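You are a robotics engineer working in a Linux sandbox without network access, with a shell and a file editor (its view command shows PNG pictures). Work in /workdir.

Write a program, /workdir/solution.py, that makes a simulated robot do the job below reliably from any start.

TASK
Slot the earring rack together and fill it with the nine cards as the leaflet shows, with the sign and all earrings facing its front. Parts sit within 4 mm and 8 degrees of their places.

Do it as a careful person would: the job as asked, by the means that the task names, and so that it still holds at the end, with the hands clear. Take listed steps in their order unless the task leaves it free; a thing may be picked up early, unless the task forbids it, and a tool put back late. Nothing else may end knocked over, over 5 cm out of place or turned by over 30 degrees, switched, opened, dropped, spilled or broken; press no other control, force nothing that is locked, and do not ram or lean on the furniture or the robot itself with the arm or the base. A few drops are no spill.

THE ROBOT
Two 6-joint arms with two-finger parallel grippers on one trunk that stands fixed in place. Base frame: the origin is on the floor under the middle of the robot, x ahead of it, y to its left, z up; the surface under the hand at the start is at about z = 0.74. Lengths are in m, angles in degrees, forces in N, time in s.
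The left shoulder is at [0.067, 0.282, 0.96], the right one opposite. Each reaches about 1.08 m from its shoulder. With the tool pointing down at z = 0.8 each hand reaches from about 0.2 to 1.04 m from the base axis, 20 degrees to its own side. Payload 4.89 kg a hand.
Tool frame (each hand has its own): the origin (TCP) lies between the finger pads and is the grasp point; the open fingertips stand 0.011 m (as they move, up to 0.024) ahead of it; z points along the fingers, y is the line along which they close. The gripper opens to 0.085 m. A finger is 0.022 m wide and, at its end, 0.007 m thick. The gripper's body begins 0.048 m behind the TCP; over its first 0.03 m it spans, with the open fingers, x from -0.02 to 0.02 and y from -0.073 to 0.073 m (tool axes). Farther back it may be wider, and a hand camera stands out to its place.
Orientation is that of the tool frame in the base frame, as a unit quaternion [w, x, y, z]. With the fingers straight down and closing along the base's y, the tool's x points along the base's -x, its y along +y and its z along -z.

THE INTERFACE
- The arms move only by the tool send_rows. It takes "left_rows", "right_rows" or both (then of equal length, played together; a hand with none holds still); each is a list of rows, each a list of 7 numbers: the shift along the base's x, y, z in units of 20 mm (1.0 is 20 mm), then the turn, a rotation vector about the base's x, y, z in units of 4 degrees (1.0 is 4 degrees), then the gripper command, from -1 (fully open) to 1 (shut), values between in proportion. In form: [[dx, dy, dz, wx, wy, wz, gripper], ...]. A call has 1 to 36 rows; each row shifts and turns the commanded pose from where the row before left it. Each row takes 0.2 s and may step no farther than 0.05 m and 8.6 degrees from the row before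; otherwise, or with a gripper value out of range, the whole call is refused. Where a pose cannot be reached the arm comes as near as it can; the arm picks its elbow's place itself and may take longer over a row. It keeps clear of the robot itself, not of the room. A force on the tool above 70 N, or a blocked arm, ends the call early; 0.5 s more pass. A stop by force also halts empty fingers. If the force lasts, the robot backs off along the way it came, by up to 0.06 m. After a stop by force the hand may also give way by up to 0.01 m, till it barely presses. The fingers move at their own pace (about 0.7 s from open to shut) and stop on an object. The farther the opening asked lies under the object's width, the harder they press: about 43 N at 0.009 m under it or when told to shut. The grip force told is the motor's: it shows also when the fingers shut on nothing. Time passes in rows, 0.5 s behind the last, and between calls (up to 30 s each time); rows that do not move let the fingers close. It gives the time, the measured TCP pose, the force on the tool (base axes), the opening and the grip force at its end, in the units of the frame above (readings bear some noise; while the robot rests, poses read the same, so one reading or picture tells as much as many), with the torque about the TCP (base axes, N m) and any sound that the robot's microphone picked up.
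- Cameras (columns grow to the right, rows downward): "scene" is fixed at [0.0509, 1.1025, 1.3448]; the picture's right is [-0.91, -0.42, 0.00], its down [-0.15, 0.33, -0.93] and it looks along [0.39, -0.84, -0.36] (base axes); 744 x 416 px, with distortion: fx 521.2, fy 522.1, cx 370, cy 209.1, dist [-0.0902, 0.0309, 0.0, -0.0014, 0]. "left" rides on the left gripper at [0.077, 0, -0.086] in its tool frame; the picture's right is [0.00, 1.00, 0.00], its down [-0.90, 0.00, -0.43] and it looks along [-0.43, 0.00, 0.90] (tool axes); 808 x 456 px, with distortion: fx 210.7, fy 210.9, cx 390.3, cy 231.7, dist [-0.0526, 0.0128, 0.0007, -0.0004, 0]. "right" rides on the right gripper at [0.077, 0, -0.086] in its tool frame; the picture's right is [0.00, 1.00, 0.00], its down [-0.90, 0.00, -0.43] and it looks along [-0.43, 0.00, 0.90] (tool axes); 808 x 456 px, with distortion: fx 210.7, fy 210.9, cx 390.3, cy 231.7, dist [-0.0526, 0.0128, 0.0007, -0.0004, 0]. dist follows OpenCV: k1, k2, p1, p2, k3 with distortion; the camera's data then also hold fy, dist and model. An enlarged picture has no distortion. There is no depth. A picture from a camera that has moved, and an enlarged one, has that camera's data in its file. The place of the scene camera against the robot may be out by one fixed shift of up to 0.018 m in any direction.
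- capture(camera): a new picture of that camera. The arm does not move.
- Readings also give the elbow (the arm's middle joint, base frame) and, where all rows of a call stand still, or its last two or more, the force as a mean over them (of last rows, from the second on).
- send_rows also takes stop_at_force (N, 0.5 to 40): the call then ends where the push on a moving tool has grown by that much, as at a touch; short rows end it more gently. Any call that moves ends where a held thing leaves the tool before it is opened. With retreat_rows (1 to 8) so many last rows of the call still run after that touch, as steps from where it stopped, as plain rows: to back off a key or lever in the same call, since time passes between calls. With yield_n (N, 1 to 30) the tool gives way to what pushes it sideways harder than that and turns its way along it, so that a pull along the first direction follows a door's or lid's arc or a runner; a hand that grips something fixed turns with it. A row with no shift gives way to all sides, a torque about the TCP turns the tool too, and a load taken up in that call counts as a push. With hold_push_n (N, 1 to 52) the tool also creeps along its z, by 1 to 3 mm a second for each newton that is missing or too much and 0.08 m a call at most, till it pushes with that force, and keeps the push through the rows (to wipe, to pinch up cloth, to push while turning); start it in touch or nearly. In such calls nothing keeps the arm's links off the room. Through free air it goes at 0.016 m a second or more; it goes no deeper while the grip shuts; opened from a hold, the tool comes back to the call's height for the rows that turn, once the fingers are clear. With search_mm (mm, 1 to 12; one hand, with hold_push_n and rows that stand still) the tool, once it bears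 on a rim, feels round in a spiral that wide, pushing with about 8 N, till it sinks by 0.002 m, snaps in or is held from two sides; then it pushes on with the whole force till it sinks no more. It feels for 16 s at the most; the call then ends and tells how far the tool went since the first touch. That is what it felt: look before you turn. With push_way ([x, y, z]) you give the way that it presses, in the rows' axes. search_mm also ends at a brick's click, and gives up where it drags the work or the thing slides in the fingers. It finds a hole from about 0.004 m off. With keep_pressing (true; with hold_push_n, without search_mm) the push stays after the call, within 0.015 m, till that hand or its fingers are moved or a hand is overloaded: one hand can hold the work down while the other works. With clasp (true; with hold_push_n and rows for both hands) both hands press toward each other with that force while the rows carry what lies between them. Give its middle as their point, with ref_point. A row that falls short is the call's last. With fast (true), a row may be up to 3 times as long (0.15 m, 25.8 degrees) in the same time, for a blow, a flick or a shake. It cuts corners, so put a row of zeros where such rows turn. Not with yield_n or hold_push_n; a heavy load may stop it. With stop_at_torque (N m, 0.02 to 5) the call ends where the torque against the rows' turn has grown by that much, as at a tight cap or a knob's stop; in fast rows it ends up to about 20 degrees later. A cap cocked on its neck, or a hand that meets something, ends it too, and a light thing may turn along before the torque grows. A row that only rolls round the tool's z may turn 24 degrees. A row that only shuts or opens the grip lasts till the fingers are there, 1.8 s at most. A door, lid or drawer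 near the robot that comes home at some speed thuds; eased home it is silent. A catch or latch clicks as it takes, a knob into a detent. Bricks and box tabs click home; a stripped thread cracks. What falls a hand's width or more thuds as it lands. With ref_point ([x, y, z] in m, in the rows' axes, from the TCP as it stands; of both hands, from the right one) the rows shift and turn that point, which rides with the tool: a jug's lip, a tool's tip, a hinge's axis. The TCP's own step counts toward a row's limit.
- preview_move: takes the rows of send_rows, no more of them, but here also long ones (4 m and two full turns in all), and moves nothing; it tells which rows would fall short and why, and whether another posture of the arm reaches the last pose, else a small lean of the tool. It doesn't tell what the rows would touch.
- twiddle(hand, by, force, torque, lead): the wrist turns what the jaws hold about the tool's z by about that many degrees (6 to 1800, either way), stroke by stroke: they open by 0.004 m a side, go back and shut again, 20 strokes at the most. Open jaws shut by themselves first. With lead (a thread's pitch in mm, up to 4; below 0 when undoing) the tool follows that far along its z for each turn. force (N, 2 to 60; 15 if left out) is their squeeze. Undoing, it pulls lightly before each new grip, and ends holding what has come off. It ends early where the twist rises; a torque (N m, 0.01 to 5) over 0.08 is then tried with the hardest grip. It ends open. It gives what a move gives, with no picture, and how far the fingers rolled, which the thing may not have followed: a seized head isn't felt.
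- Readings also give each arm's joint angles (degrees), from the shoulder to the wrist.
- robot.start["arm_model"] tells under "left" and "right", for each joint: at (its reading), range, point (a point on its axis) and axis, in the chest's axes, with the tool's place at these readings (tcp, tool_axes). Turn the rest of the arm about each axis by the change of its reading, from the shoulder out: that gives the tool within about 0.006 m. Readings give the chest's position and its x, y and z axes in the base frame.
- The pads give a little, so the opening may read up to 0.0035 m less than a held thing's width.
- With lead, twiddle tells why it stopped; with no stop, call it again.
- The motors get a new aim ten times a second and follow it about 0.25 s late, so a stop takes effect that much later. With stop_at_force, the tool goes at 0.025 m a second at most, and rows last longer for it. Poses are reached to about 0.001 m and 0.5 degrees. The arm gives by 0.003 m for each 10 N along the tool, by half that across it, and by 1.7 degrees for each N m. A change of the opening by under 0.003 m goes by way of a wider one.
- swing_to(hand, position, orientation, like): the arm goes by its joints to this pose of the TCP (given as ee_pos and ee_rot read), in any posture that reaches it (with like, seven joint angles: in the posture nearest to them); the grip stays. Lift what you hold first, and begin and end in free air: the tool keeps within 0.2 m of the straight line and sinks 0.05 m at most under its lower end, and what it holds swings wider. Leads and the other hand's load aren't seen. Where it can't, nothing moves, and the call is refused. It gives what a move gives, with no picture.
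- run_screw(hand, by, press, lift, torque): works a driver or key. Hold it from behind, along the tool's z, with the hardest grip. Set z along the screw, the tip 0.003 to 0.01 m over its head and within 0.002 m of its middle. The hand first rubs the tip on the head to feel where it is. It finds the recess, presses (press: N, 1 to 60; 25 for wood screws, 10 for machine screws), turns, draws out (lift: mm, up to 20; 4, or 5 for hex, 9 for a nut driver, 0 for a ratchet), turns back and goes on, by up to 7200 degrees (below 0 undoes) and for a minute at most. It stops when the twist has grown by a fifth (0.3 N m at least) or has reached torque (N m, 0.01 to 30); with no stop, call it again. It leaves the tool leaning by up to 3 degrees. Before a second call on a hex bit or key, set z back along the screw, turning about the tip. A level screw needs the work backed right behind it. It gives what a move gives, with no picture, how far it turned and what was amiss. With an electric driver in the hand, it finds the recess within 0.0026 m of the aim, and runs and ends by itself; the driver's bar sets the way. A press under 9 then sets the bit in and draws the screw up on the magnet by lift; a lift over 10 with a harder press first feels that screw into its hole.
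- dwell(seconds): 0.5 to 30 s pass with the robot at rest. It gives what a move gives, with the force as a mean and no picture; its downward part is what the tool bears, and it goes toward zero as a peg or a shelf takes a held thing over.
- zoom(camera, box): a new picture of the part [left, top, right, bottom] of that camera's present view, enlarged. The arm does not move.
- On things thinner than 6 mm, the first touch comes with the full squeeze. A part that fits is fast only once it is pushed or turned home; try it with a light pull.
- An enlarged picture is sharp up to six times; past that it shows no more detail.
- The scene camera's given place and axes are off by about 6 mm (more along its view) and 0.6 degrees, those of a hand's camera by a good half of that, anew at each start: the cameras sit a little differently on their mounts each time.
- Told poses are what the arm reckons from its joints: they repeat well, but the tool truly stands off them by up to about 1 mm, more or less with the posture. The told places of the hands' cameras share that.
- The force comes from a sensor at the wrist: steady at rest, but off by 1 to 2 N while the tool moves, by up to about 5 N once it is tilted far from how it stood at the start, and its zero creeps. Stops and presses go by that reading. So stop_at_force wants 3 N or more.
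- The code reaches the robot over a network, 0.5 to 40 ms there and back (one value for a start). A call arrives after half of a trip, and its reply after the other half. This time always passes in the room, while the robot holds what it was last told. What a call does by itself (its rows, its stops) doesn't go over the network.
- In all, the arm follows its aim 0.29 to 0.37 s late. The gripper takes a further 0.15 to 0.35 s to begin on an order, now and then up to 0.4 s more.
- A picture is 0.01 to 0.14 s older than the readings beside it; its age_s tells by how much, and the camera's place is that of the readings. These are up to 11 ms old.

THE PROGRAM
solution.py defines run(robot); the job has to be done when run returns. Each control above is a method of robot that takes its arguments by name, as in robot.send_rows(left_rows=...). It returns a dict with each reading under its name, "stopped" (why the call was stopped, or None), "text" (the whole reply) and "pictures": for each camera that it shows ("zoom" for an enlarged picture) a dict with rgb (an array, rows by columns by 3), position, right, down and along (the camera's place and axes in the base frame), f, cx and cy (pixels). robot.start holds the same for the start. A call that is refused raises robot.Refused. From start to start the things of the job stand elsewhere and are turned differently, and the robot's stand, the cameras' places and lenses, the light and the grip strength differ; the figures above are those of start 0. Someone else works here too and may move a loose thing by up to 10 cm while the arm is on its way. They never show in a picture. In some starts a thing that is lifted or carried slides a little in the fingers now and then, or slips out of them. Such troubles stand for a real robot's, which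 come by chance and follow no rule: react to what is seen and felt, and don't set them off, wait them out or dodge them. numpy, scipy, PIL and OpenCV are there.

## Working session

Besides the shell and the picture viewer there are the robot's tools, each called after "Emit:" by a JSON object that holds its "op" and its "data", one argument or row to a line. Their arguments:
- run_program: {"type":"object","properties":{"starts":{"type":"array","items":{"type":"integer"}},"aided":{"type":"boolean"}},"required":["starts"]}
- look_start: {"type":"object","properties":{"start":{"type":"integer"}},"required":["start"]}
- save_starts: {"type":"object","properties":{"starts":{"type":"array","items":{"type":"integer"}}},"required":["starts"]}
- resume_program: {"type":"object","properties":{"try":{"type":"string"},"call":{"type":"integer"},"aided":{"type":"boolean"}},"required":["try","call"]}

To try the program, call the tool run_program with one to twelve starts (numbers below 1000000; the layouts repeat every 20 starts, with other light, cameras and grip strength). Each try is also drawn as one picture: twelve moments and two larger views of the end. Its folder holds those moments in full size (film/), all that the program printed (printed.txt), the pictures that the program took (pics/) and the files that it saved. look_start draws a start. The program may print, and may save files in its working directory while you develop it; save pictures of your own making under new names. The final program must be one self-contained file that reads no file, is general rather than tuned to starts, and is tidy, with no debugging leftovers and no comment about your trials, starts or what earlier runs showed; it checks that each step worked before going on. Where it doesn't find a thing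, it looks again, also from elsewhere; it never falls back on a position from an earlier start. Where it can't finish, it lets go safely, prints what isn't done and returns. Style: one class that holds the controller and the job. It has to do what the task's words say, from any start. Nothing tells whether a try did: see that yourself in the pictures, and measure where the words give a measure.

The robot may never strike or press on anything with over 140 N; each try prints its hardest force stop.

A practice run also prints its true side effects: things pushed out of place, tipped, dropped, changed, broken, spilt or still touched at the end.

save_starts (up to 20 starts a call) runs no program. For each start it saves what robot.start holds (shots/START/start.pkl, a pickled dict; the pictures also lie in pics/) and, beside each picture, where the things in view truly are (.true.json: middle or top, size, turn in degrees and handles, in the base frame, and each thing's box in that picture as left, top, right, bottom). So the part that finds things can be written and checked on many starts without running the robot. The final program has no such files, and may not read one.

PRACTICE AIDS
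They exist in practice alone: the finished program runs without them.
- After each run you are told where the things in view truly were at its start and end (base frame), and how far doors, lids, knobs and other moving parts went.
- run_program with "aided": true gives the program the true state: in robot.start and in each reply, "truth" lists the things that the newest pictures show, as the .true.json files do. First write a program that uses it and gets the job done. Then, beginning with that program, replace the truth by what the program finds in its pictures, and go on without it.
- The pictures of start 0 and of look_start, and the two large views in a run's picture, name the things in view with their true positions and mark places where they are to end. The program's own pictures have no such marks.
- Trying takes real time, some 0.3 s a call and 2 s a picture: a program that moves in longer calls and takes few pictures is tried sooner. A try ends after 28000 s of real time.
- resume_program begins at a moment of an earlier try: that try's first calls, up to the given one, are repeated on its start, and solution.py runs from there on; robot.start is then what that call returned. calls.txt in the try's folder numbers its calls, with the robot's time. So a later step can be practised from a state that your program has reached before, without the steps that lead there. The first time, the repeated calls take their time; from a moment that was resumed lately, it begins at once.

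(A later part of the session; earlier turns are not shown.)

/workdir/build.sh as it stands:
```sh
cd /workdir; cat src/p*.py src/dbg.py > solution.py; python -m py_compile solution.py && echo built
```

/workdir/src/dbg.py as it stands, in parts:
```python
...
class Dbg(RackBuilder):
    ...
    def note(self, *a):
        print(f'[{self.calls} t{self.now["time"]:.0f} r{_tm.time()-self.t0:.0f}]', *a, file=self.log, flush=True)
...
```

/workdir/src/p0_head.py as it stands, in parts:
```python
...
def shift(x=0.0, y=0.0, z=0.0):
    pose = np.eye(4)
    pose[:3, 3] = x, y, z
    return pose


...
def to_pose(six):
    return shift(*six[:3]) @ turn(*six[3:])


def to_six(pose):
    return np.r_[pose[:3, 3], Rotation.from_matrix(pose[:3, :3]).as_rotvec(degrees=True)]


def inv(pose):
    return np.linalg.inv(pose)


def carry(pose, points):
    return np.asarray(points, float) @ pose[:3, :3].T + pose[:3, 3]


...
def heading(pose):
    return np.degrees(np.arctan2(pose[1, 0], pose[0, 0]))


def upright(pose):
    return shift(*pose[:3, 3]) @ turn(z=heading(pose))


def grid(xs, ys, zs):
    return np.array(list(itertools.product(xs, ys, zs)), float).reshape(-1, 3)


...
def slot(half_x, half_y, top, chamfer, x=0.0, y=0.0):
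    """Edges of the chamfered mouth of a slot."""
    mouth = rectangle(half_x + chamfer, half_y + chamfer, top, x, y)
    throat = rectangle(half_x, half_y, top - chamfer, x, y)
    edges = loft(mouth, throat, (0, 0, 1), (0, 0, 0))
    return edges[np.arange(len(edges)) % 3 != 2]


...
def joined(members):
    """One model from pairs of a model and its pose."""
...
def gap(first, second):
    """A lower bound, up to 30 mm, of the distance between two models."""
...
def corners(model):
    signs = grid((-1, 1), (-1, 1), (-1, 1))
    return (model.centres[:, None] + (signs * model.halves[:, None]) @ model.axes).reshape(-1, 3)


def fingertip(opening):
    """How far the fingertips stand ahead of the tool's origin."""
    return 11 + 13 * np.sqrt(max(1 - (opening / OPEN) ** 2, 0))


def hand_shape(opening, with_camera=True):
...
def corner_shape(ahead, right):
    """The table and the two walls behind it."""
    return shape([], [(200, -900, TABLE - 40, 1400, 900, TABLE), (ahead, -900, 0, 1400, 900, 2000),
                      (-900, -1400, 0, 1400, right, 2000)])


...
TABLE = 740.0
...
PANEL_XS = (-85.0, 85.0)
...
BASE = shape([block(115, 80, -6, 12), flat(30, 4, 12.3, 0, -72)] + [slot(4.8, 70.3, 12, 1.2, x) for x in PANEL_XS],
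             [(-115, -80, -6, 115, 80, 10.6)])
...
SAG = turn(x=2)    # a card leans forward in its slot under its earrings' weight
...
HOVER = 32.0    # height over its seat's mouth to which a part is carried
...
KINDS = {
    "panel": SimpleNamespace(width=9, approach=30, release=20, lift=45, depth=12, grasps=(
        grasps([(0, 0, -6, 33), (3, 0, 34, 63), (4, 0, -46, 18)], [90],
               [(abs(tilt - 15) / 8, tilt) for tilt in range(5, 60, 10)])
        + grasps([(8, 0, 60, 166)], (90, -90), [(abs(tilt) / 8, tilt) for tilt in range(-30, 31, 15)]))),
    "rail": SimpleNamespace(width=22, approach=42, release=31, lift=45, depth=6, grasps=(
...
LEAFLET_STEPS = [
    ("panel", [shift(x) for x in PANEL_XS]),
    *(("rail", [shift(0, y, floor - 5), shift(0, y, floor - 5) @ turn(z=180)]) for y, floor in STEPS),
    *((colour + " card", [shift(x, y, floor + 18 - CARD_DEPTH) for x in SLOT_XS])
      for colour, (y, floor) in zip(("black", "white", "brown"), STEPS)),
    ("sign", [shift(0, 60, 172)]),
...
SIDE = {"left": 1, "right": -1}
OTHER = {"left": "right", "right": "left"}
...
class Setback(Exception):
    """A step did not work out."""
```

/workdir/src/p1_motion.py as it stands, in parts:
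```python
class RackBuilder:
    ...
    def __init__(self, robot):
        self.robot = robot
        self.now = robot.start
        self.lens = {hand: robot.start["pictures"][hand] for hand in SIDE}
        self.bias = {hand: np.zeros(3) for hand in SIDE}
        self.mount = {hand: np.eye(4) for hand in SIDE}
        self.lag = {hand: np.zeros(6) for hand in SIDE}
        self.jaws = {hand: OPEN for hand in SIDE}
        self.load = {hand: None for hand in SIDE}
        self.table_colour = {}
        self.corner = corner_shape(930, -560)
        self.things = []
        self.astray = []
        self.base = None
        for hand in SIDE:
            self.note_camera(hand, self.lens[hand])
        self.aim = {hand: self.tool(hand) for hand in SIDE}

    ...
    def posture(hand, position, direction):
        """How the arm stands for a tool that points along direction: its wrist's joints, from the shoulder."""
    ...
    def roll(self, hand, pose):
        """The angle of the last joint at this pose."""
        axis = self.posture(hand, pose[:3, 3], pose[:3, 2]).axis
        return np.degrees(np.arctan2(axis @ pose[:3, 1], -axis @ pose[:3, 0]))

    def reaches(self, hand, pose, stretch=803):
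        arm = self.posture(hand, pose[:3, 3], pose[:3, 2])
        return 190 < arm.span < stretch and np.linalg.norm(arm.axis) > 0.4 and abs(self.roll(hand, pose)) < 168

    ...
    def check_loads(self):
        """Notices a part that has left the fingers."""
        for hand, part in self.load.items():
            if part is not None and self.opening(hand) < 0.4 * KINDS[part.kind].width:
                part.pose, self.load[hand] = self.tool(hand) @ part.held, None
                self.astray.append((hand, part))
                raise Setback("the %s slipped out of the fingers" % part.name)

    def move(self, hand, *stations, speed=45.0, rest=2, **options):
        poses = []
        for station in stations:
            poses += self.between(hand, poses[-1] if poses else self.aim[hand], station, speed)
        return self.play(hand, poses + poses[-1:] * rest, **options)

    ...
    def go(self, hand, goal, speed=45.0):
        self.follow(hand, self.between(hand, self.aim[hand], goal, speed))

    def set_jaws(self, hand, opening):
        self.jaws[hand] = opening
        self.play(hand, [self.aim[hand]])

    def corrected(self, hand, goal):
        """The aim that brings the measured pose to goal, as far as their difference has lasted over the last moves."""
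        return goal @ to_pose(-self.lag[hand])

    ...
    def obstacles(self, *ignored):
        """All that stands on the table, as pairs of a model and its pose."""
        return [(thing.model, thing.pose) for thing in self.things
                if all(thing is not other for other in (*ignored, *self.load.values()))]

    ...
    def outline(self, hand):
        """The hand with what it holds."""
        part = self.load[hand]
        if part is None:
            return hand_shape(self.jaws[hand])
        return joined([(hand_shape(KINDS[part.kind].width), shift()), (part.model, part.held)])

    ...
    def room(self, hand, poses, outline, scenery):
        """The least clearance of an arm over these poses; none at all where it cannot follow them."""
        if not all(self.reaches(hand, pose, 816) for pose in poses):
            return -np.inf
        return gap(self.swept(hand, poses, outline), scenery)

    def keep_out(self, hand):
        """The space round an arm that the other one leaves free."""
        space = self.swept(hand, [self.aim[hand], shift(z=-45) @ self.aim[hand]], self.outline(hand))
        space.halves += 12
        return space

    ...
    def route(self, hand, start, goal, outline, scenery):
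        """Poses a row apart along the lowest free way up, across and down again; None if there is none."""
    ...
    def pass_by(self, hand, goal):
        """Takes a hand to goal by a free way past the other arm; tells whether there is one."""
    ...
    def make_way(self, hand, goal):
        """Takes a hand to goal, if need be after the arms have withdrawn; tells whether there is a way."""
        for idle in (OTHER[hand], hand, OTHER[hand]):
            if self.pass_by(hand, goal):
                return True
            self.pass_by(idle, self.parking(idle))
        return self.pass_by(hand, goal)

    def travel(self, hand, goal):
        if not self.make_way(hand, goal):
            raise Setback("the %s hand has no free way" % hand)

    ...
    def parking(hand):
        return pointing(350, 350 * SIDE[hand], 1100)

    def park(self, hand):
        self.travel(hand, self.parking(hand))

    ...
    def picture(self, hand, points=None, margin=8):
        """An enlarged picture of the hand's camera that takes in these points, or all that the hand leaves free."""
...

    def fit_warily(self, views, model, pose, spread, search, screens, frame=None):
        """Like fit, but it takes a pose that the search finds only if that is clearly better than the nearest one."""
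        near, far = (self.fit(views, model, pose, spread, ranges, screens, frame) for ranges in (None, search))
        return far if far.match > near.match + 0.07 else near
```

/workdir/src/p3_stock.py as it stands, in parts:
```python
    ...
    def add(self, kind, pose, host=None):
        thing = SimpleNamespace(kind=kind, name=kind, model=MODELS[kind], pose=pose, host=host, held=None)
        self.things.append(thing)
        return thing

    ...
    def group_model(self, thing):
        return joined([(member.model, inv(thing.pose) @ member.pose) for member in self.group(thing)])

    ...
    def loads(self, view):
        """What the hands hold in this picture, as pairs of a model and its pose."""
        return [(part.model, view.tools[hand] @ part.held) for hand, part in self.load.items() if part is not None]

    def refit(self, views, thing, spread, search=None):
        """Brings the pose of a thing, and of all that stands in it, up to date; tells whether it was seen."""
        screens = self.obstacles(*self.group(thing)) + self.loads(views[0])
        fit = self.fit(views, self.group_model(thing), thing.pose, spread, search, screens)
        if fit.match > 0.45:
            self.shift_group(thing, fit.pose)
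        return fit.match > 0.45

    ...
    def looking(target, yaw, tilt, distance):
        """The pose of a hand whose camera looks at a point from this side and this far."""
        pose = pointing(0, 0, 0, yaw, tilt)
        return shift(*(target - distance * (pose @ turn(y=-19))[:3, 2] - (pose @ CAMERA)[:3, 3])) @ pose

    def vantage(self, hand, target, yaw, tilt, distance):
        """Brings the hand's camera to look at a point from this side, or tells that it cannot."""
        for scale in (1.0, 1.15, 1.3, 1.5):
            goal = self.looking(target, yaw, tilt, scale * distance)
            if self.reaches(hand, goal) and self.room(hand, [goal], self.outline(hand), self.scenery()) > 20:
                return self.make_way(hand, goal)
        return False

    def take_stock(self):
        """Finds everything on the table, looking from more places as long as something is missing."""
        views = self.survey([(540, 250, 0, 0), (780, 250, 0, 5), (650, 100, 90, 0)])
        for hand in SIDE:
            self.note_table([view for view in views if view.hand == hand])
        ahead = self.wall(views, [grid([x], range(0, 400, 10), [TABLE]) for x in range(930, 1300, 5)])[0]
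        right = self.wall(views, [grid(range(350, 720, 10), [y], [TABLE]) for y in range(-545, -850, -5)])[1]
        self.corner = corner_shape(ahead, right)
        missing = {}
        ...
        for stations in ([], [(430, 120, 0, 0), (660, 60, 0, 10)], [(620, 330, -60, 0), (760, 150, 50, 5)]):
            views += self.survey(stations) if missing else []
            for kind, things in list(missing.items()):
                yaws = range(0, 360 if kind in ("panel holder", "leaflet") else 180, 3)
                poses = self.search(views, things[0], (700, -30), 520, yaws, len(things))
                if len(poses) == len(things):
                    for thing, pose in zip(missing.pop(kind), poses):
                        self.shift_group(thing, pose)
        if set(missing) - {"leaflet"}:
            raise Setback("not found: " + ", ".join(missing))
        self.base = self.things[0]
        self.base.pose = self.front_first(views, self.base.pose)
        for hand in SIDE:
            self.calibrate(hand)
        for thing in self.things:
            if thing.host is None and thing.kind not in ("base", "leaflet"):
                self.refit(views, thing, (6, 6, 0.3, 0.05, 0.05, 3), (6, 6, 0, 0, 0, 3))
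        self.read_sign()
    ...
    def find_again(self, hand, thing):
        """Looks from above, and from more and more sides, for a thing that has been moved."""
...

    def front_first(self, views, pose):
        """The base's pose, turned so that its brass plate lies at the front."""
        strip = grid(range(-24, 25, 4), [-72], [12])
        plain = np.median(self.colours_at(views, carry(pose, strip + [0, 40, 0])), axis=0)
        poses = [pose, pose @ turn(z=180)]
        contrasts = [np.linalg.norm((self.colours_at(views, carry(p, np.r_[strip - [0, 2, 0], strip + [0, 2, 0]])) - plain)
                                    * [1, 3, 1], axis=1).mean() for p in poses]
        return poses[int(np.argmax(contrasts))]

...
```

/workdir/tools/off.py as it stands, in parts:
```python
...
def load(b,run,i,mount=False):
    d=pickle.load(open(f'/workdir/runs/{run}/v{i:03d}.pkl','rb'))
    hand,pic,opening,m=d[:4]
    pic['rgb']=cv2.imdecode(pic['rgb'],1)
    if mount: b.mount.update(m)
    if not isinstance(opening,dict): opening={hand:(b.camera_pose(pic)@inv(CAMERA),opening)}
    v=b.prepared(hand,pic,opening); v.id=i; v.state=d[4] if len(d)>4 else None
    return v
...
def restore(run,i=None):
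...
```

```bash
cd /workdir && python3 - <<'E'
p='src/p1_motion.py'; s=open(p).read()
a=s.index('    def fit_warily(')
s=s[:a]+'''    def fit_warily(self, views, model, pose, spread, searches, screens, frame=None):
        """Like fit, but it takes a pose that a wider search finds only if that is clearly better."""
        best = self.fit(views, model, pose, spread, None, screens, frame)
        for search in searches:
            if best.match < 0.88:
                wider = self.fit(views, model, pose, spread, search, screens, frame)
                best = wider if wider.match > best.match + 0.07 else best
        return best
'''
open(p,'w').write(s)

p='src/p0_head.py'; s=open(p).read()
s=s.replace('''def grid(''','''def stance(pose):
    """A pose without the slight lean that a part has in its slot."""
    return upright(pose) if pose[2, 2] > np.cos(np.radians(3.5)) else pose


def grid(''',1)
s=s.replace('''def fingertip(''','''def middle(model):
    points = corners(model)
    return (points.min(axis=0) + points.max(axis=0)) / 2


def fingertip(''',1)
open(p,'w').write(s)

p='src/p3_stock.py'; s=open(p).read()
s=s.replace("pose=pose, host=host, held=None)","pose=pose, host=host,\n                                held=None, origin=None, seat=None)")
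s=s.replace('''    def take_stock(self):''','''    def views_round(self, hand, target, radius, count):
        """Pictures of a place from several sides, by this hand or else by the other."""
        views = []
        for eye, yaw in itertools.product((hand, OTHER[hand]), (0, 55, -55, 100, -100)):
            if len(views) < count and self.vantage(eye, target, SIDE[eye] * yaw, 12, 200 + radius):
                views.append(self.picture(eye, target + radius * grid((-1, 1), (-1, 1), (-0.5, 0.5))))
        if not views:
            raise Setback("no hand can look at the place")
        return views

    def take_stock(self):''')
s=s.replace('''    def front_first(''','''    def locate(self, hand, part):
        """Finds a part that is not where it should be, near where it was lost or where it was taken from."""
        holder, home = part.origin
        size = np.linalg.norm(np.ptp(corners(part.model), axis=0))
        views = self.views_round(hand, carry(part.pose, middle(part.model)) - [0, 0, 20], 40 + size / 2, 3)
        if holder is not None:
            home = inv(holder.pose) @ home
            self.refit(views, holder, (3, 3, 0.7, 0.1, 0.1, 1.5), (6, 6, 0, 0, 0, 3))
            home = holder.pose @ home
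        searches = ((0, 14, 14, 14, 0, 0), (14, 0, 14, 0, 14, 0), (18, 18, 0, 0, 0, 14))
        best = max((self.fit_warily(views, part.model, guess, (4, 4, 4, 4, 4, 4), searches, self.obstacles(part),
                                    guess @ shift(*middle(part.model))) for guess in (home, part.pose)),
                   key=lambda fit: fit.match)
        self.note("LOCATE", part.name, round(best.match, 2), to_six(inv(home) @ best.pose), carry(best.pose, middle(part.model)))
        if best.match < 0.55:
            raise Setback("the %s was not found again" % part.name)
        part.pose = best.pose
        part.host = holder if np.linalg.norm((part.pose - home)[:3, 3]) < 15 else None

    def front_first(''')
s=s.replace('''        if set(missing) - {"leaflet"}:
''','''        if missing:
''')
open(p,'w').write(s)
E
cat > src/p4_job.py <<'E'
    # ------------------------------------------------------------------ one part from its place to its seat

    def fits_hand(self, hand, pose, opening, rise, scenery):
        """Whether the hand has room at this pose, and on the way straight up from it."""
        poses = [shift(z=z) @ pose for z in np.linspace(0, rise, 5)]
        return all(self.reaches(hand, pose) for pose in poses) and self.room(hand, poses, hand_shape(opening), scenery) > 2.5

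    def strain(self, hand, pose):
        """How unhandy a pose is: far on the other arm's side, at a stretch, or with the wrist wound up."""
        span = self.posture(hand, pose[:3, 3], pose[:3, 2]).span
        return max(-SIDE[hand] * pose[1, 3], 0) / 40 + max(span - 770, 0) / 12 + max(abs(self.roll(hand, pose)) - 140, 0) / 10

    def can_deliver(self, hand, part, grasp, seat, start):
        """Whether a hand that holds a part like this can bring it from start to its seat, and get away."""
        kind, scenery = KINDS[part.kind], self.scenery(part)
        goal = self.base.pose @ seat @ grasp
        hover = shift(z=kind.depth + HOVER) @ goal
        laden = joined([(hand_shape(kind.width), shift()), (part.model, inv(grasp))])
        filled = joined([(scenery, shift()), (part.model, self.base.pose @ seat)])
        return (self.fits_hand(hand, goal, kind.release, kind.depth + HOVER, scenery)
                and self.route(hand, start, hover, laden, scenery)
                and self.route(hand, hover, self.parking(hand), hand_shape(kind.release), filled))

    def plan(self, parts, seats):
        """The handiest way to bring one of these parts to one of these seats: hand, part, grasp and seat."""
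        kind = KINDS[parts[0].kind]
        options = []
        for hand, part, (cost, grasp), seat in itertools.product(SIDE, parts, kind.grasps, seats):
            strains = (self.strain(hand, shift(z=kind.lift) @ pose @ grasp) for pose in (stance(part.pose), self.base.pose @ seat))
            setbacks = sum(4 + 12 * (tried is grasp) for side, tried in self.failed if side == hand)
            options.append((cost + sum(strains) + setbacks, hand, part, grasp, seat))
        for _, hand, part, grasp, seat in sorted(options, key=lambda option: option[0]):
            pose = stance(part.pose) @ grasp
            lifted = shift(z=kind.lift) @ pose
            if (gap(joined([(hand_shape(50), grasp)]), part.model) > 3
                    and self.fits_hand(hand, pose, kind.approach, kind.lift, self.scenery(part))
                    and self.can_deliver(hand, part, grasp, seat, lifted)
                    and self.route(hand, self.parking(hand), lifted, hand_shape(kind.approach), self.scenery())):
                return hand, part, grasp, seat
        raise Setback("no hand can bring a %s to its place" % parts[0].name)

    def pick(self, hand, part, grasp):
        kind, holder = KINDS[part.kind], part.host or part
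        self.jaws[hand] = kind.approach
        self.travel(hand, shift(z=kind.lift) @ stance(part.pose) @ grasp)
        view = self.picture(hand, carry(holder.pose, corners(self.group_model(holder))))
        if not self.refit([view], holder, (3, 3, 0.7, 0.1, 0.1, 1.5), (5, 5, 0, 0, 0, 2)):
            self.find_again(hand, holder)
            raise Setback("the %s was not where it had been" % part.name)
        goal = stance(part.pose) @ grasp
        aim = self.corrected(hand, goal)
        if not self.move(hand, shift(z=kind.lift - 6) @ aim, aim, speed=7, rest=1, stop_at_force=7):
            self.failed.append((hand, grasp))
            self.go(hand, shift(z=kind.lift) @ goal)
            self.find_again(hand, holder)
            raise Setback("the fingers met something on their way to the %s" % part.name)
        self.set_jaws(hand, 0)
        slip = to_six(inv(self.tool(hand)) @ goal) * [1, 0, 1, 0, 1, 0]
        part.origin = (part.host, part.pose) if part.origin is None else part.origin
        part.held, part.host, self.load[hand] = to_pose(slip) @ inv(grasp), None, part
        self.check_loads()
        self.go(hand, shift(z=kind.lift) @ self.aim[hand], speed=12)

    def post_watch(self, hand):
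        """Brings the idle hand to where its camera sees the rack's front or back; tells whether it got there."""
        target, side = carry(self.base.pose, [0, 0, 110]), SIDE[hand]
        scenery = joined([(self.scenery(), shift()), (self.keep_out(OTHER[hand]), shift())])
        posts = []
        for bearing, distance in itertools.product(range(65, 156, 10), (400, 470, 540)):
            pose = self.looking(target, side * bearing + 180, 30, distance)
            slant = max(0.8 - abs(np.sin(np.radians(side * bearing - heading(self.base.pose)))), 0)
            if self.reaches(hand, pose) and self.room(hand, [pose], self.outline(hand), scenery) > 22:
                there = np.allclose(pose, self.aim[hand], atol=0.03, rtol=0.02)
                posts.append((10 * slant + abs(bearing - 120) / 45 + abs(distance - 470) / 100 - 2 * there, there, pose))
        return any(there or self.pass_by(hand, pose) for _, there, pose in sorted(posts, key=lambda post: post[0])[:3])

    def second_view(self, hand, points):
        """The idle hand's picture of these points, put on the footing on which the rack's pose is known."""
        view = self.picture(hand, points, 14)
        fit = self.fit([view], self.group_model(self.base), self.base.pose, (1.5, 1.5, 1.5, 0.05, 0.05, 0.05),
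                       (3, 3, 0, 0, 0, 0), self.loads(view))
        if fit.match > 0.4:
            view.told = self.base.pose @ inv(fit.pose) @ view.told
        return view

    def look_at_load(self, hand, seat, watched):
        """Measures the rack, and how the part sits in the fingers; tells whether it sat as it was thought to."""
        part, tool = self.load[hand], self.tool(hand)
        points = np.r_[carry(self.base.pose @ seat, corners(part.model)), carry(tool @ part.held, corners(part.model))]
        views = [self.picture(hand, points, 14)]
        if not self.refit(views, self.base, (2, 2, 0.7, 0.1, 0.1, 0.6), (3, 3, 0, 0, 0, 0)):
            raise Setback("the rack was not where it had been")
        if watched:
            views.append(self.second_view(OTHER[hand], points))
        fit = self.fit_warily(views, part.model, tool @ part.held, (3, 0.5, 5, 0.4, 4, 0.4),
                              ((4, 0, 8, 0, 7, 0), (9, 0, 20, 0, 12, 0)), self.obstacles(), tool @ shift(z=14))
        self.note('LOAD', part.name, round(fit.match, 2), fit.moved)
        if fit.match > 0.5:
            part.held = inv(tool) @ fit.pose
        return fit.match > 0.5 and np.abs(fit.moved).max() < 3

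    def offset(self, hand, seat):
        """The held part's pose against its seat."""
        return to_six(inv(self.base.pose @ seat) @ self.tool(hand) @ self.load[hand].held)

    def place(self, hand, part, seat):
        kind = KINDS[part.kind]
        half = min(np.abs(corners(part.model)[:, :2]).max(), PANEL_XS[1])

        def above(height, aside=(0, 0)):
            return self.base.pose @ seat @ shift(*aside, kind.depth + height) @ inv(part.held)

        self.travel(hand, above(HOVER))
        watched = self.post_watch(OTHER[hand])
        view = self.picture(hand, carry(self.base.pose, corners(BASE)))
        if not self.refit([view], self.base, (3, 3, 0.7, 0.1, 0.1, 1.5), (5, 5, 0, 0, 0, 2)):
            self.find_again(hand, self.base)
            raise Setback("the rack was not where it had been")
        for aside in ((0, 0), (0, 0), (1, 0.5), (-1, -0.5), (-1, 0.5), (1, -0.5)):
            for _ in range(3):
                self.move(hand, self.corrected(hand, above(12)), speed=10, stop_at_force=5)
                if self.look_at_load(hand, seat, watched):
                    break
            for height in (3.5, 2.5, 2, 2):
                self.move(hand, self.corrected(hand, above(height, aside)), speed=8, stop_at_force=6)
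                error = self.offset(hand, seat) - [*aside, 0, 0, 0, 0]
                self.note("error", error)
                if np.hypot(*error[:2]) + half * np.radians(abs(error[5])) < 0.9 or self.now["stopped"]:
                    break
            for force, radius, pace in ((6, 0, 1.4), (11, 0.8, 0.6), (11, 0.8, 0.6)):
                rest = self.offset(hand, seat)[2]
                if rest > 1.8:
                    steps = np.arange(1, (rest + 3.5) / pace + 1)
                    self.play(hand, [shift(radius * np.cos(k), radius * np.sin(k), -pace * k) @ self.aim[hand] for k in steps],
                              stop_at_force=force)
                    self.note("pressed", self.offset(hand, seat))
            if abs(self.offset(hand, seat)[2]) > 1.8:
                self.look_at_load(hand, seat, watched)
            if abs(self.offset(hand, seat)[2]) < 1.8:
                break
        else:
            raise Setback("the %s did not go in" % part.name)
        part.host, part.seat = self.base, seat
        self.let_go(hand, self.base.pose @ seat @ (SAG if part.kind == "card" else shift()))
        points = carry(part.pose, corners(part.model))
        view = self.second_view(OTHER[hand], points) if watched else self.picture(hand, points)
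        self.confirm(hand, part, [view])

    def let_go(self, hand, pose):
        """Opens the fingers round the held part, which now rests at this pose, and draws them up."""
        part, self.load[hand] = self.load[hand], None
        part.pose = pose
        self.set_jaws(hand, KINDS[part.kind].release)
        self.go(hand, shift(z=KINDS[part.kind].depth + HOVER) @ self.aim[hand], speed=15)

    def confirm(self, hand, part, views):
        """Checks that a part sits in its seat, from more sides if it seems not to; if not, it is to be taken again."""
        frame = part.pose @ shift(*middle(part.model))
        for last in (False, True):
            fit = self.fit_warily(views, part.model, part.pose, (1, 1, 3, 2, 2, 0.5), ((0, 0, 14, 6, 6, 0),), self.obstacles(part), frame)
            self.note('VERIFY', part.name, round(fit.match, 2), fit.moved)
            if fit.match > 0.45 and np.all(np.abs(fit.moved) < (3, 3, 3, 4, 4, 4)):
                return
            if not last:
                views = self.views_round(hand, frame[:3, 3], 130, 3)
                self.refit(views, self.base, (2, 2, 0.7, 0.1, 0.1, 0.6), (3, 3, 0, 0, 0, 0))
                frame = part.pose @ shift(*middle(part.model))
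        part.host = part.seat = None
        self.astray.append((hand, part))
        raise Setback("the %s does not sit in its place" % part.name)

    def put_back(self, hand):
        """Sets the held part down gently where it was taken from."""
        part = self.load[hand]
        goal = stance(part.origin[1]) @ inv(part.held)
        if not self.make_way(hand, shift(z=KINDS[part.kind].lift) @ goal):
            goal = shift(z=TABLE - self.aim[hand][2, 3]) @ self.aim[hand]
        self.move(hand, shift(z=-3) @ goal, speed=6, stop_at_force=5)
        self.astray.append((hand, part))
        self.let_go(hand, self.tool(hand) @ part.held)

    # ------------------------------------------------------------------ the job

    def free_seats(self, seats):
        taken = [thing.seat[:3, 3] for thing in self.things if thing.seat is not None]
        return [seat for seat in seats if not any(np.allclose(seat[:3, 3], place) for place in taken)]

    def fill(self, name, seats):
        """Brings one part of this name to one of these seats, going on from wherever a setback has left it."""
        for hand, part in self.load.items():
            if part is not None:
                for seat in seats:
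                    if not self.failed and self.can_deliver(hand, part, inv(part.held), seat, self.aim[hand]):
                        return self.place(hand, part, seat)
                self.put_back(hand)
        while self.astray:
            self.locate(*self.astray[0])
            self.astray.pop(0)
        parts = [thing for thing in self.things if thing.name == name and thing.seat is None]
        hand, part, grasp, seat = self.plan([part for part in parts if part.origin is not None] or parts, seats)
        self.pick(hand, part, grasp)
        self.place(hand, part, seat)

    def assemble(self):
        for name, seats in LEAFLET_STEPS:
            setbacks = 0
            while self.free_seats(seats):
                try:
                    self.fill(name, self.free_seats(seats))
                    self.failed, setbacks = [], 0
                except Setback as setback:
                    self.note("SETBACK", setback)
                    setbacks += 1
                    if setbacks > 4:
                        raise

    def run(self):
        for hand in SIDE:
            self.go(hand, shift(z=max(1080 - self.aim[hand][2, 3], 0)) @ self.aim[hand])
        for hand in SIDE:
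            self.park(hand)
        self.take_stock()
        self.assemble()
        for hand in SIDE:
            self.park(hand)
E
python3 - <<'E'
p='/workdir/src/p1_motion.py'; s=open(p).read()
s=s.replace("        self.astray = []\n","        self.astray = []\n        self.failed = []\n")
open(p,'w').write(s)
E
sh build.sh
cd tools && cat > t_plan.py <<'E'
from off import *
WALL={0:(1095,-640),2:(1095,-710),4:(990,-745),6:(1040,-590),7:(1145,-695),8:(1105,-695),9:(1095,-595),10:(995,-600),11:(995,-635),12:(1090,-695),13:(1085,-640),14:(1150,-645),1:(1095,-690),3:(995,-645),5:(995,-600)}
def sim(run):
    n=int(run.split('start')[1])
    i=next(i for i in range(7,40) if i>=len(glob.glob(f'/workdir/runs/{run}/v*.pkl')) or any(' card' in t['name'] for t in pickle.load(open(f'/workdir/runs/{run}/v{i:03d}.pkl','rb'))[4]['things']))
    b,v=restore(run,i); 
    for k,t in enumerate(b.things): t.origin=t.seat=None
    cards=[t for t in b.things if t.kind=='card']
    if cards[0].name=='card':
        for k,c in enumerate(cards): c.name=('black','white','brown')[k%3]+' card'
    b.corner=corner_shape(WALL[n%20][0]-5,WALL[n%20][1]+5); b.aim={h:b.parking(h) for h in SIDE}
    rows=[0]; out=[]
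    def play(hand,poses,**o):
        for p in poses:
            d=to_six(inv(b.aim[hand])@p); assert np.linalg.norm(d[:3])<=50 and np.linalg.norm(d[3:])<=8.6,d
            b.aim[hand]=p
        rows[0]+=len(poses); return True
    b.play=play; b.tool=lambda h:b.aim[h]; b.note=lambda *a:None
    t0=time.time()
    for name,seats in LEAFLET_STEPS:
        while b.free_seats(seats):
            try:
                hand,part,grasp,seat=b.plan([t for t in b.things if t.name==name and t.seat is None],b.free_seats(seats))
                k=KINDS[part.kind]; b.jaws[hand]=k.approach
                b.travel(hand,shift(z=k.lift)@stance(part.pose)@grasp)
                b.jaws[hand]=0; part.held=inv(grasp); part.host=None; b.load[hand]=part
                b.travel(hand,b.base.pose@seat@shift(z=k.depth+HOVER)@grasp)
                w=b.post_watch(OTHER[hand])
                part.host,part.seat=b.base,seat; part.pose=b.base.pose@seat; b.load[hand]=None; b.jaws[hand]=k.release
                out.append(f"{name[0]}{hand[0].upper()}{round(np.degrees(np.arccos(-grasp[2,2])))}{'' if w else '!'}")
            except Setback as e:
                print(run,*out,'FAIL',name,e); return b
    for h in SIDE: b.park(h)
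    print(run,*out,'rows',rows[0],round(time.time()-t0),flush=True)
    return b
if __name__=='__main__':
    for r in sys.argv[1:]: sim(r)
E
(python3 t_plan.py 009_start0 009_start2 009_start4 009_start6 009_start7 009_start8 009_start9 008_start1 > /tmp/a.txt 2>&1 &  python3 t_plan.py 009_start10 009_start11 009_start12 009_start13 009_start14 008_start3 008_start5 > /tmp/b.txt 2>&1; wait); cat /tmp/a.txt /tmp/b.txt
```

```text
built
009_start0 pL15 pL15 rR0 rR0 rR10 bL0 bL0 bL0 wL0 wL0 wL0 bL0 bL0 bL0 sR0 rows 1079 12
009_start2 pL15 pL15 rR0 rR0 rR10 bL0 bL0 bL0 wL0 wL0 wL0 bL0 bL0 bL0 sR0 rows 1441 17
009_start4 pR15 pL5 rR0 rR0 rR10 bL0 bL0 bL0 wR0 wL0 wL0 bL0 bL0 bL0 sR0 rows 1308 16
009_start6 pL15 pR15 rR0 rR0 rR10 bL0 bL0 bL0 wL0 wL0 wL0 bL0 bL0 bL0 sR0 rows 1432 17
009_start7 pL15 pR45 rR0 rR0 rR10 bL0 bL0 bL10 wL0 wL0 wL10 bL0 bL0 bL0 sR0 rows 1218 11
009_start8 pL15 pL15 rR0 rR0 rR10 bL0 bL0 bL0 wL0 wL0 wL0 bL0 bL0 bL0 sR0 rows 1455 11
009_start9 pL15 pL15 rR0 rR0 rR10 bL0 bL0 bL0 wL0 wL0 wL0 bL0 bL0 bL0 sR0 rows 1135 10
008_start1 pL15 pL15 rR0 rR0 rR10 bR0 bL0 bL0 wR0 wL0 wL0 bR0 bR0 bL0 sR0 rows 1182 9
009_start10 pL15 pL15 rR0 rR0 rL10 bL0 bL0 bL0 wL0 wL0 wL0 bL0 bL0 bL0 sR0 rows 1289 17
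009_start11 pL15 pL15 rR0 rR0 rR10 bL0 bL0 bL0 wL0 wL0 wL0 bL0 bL0 bL0 sR0 rows 1280 10
009_start12 pL15 pL5 rR0 rR0 rR10 bL0 bL0 bL10 wL0 wL0 wL0 bL0 bL0 bL0 sR0 rows 1269 11
009_start13 pL15 pL15 rR0 rR0 rR10 bL0 bL0 bL0 wL0 wL0 wL0 bL0 bL0 bL0 sR0 rows 1180 13
009_start14 pL15 pL15 rR0 rR0 rR10 bL0 bL0 bL0 wL0 wL0 wL0 bL0 bL0 bL0 sR0 rows 1203 13
008_start3 pL15 pL15 rR0 rR0 rR10 bL0 bL0 bL0 wL0 wL0 wL0 bL0 bL0 bL0 sR0 rows 1525 13
008_start5 pL15 pL15 rR0 rR0 rR10 bL0 bL0 bL0 wL0 wL0 wL0 bL0 bL0 bL0 sR0 rows 1027 11
```

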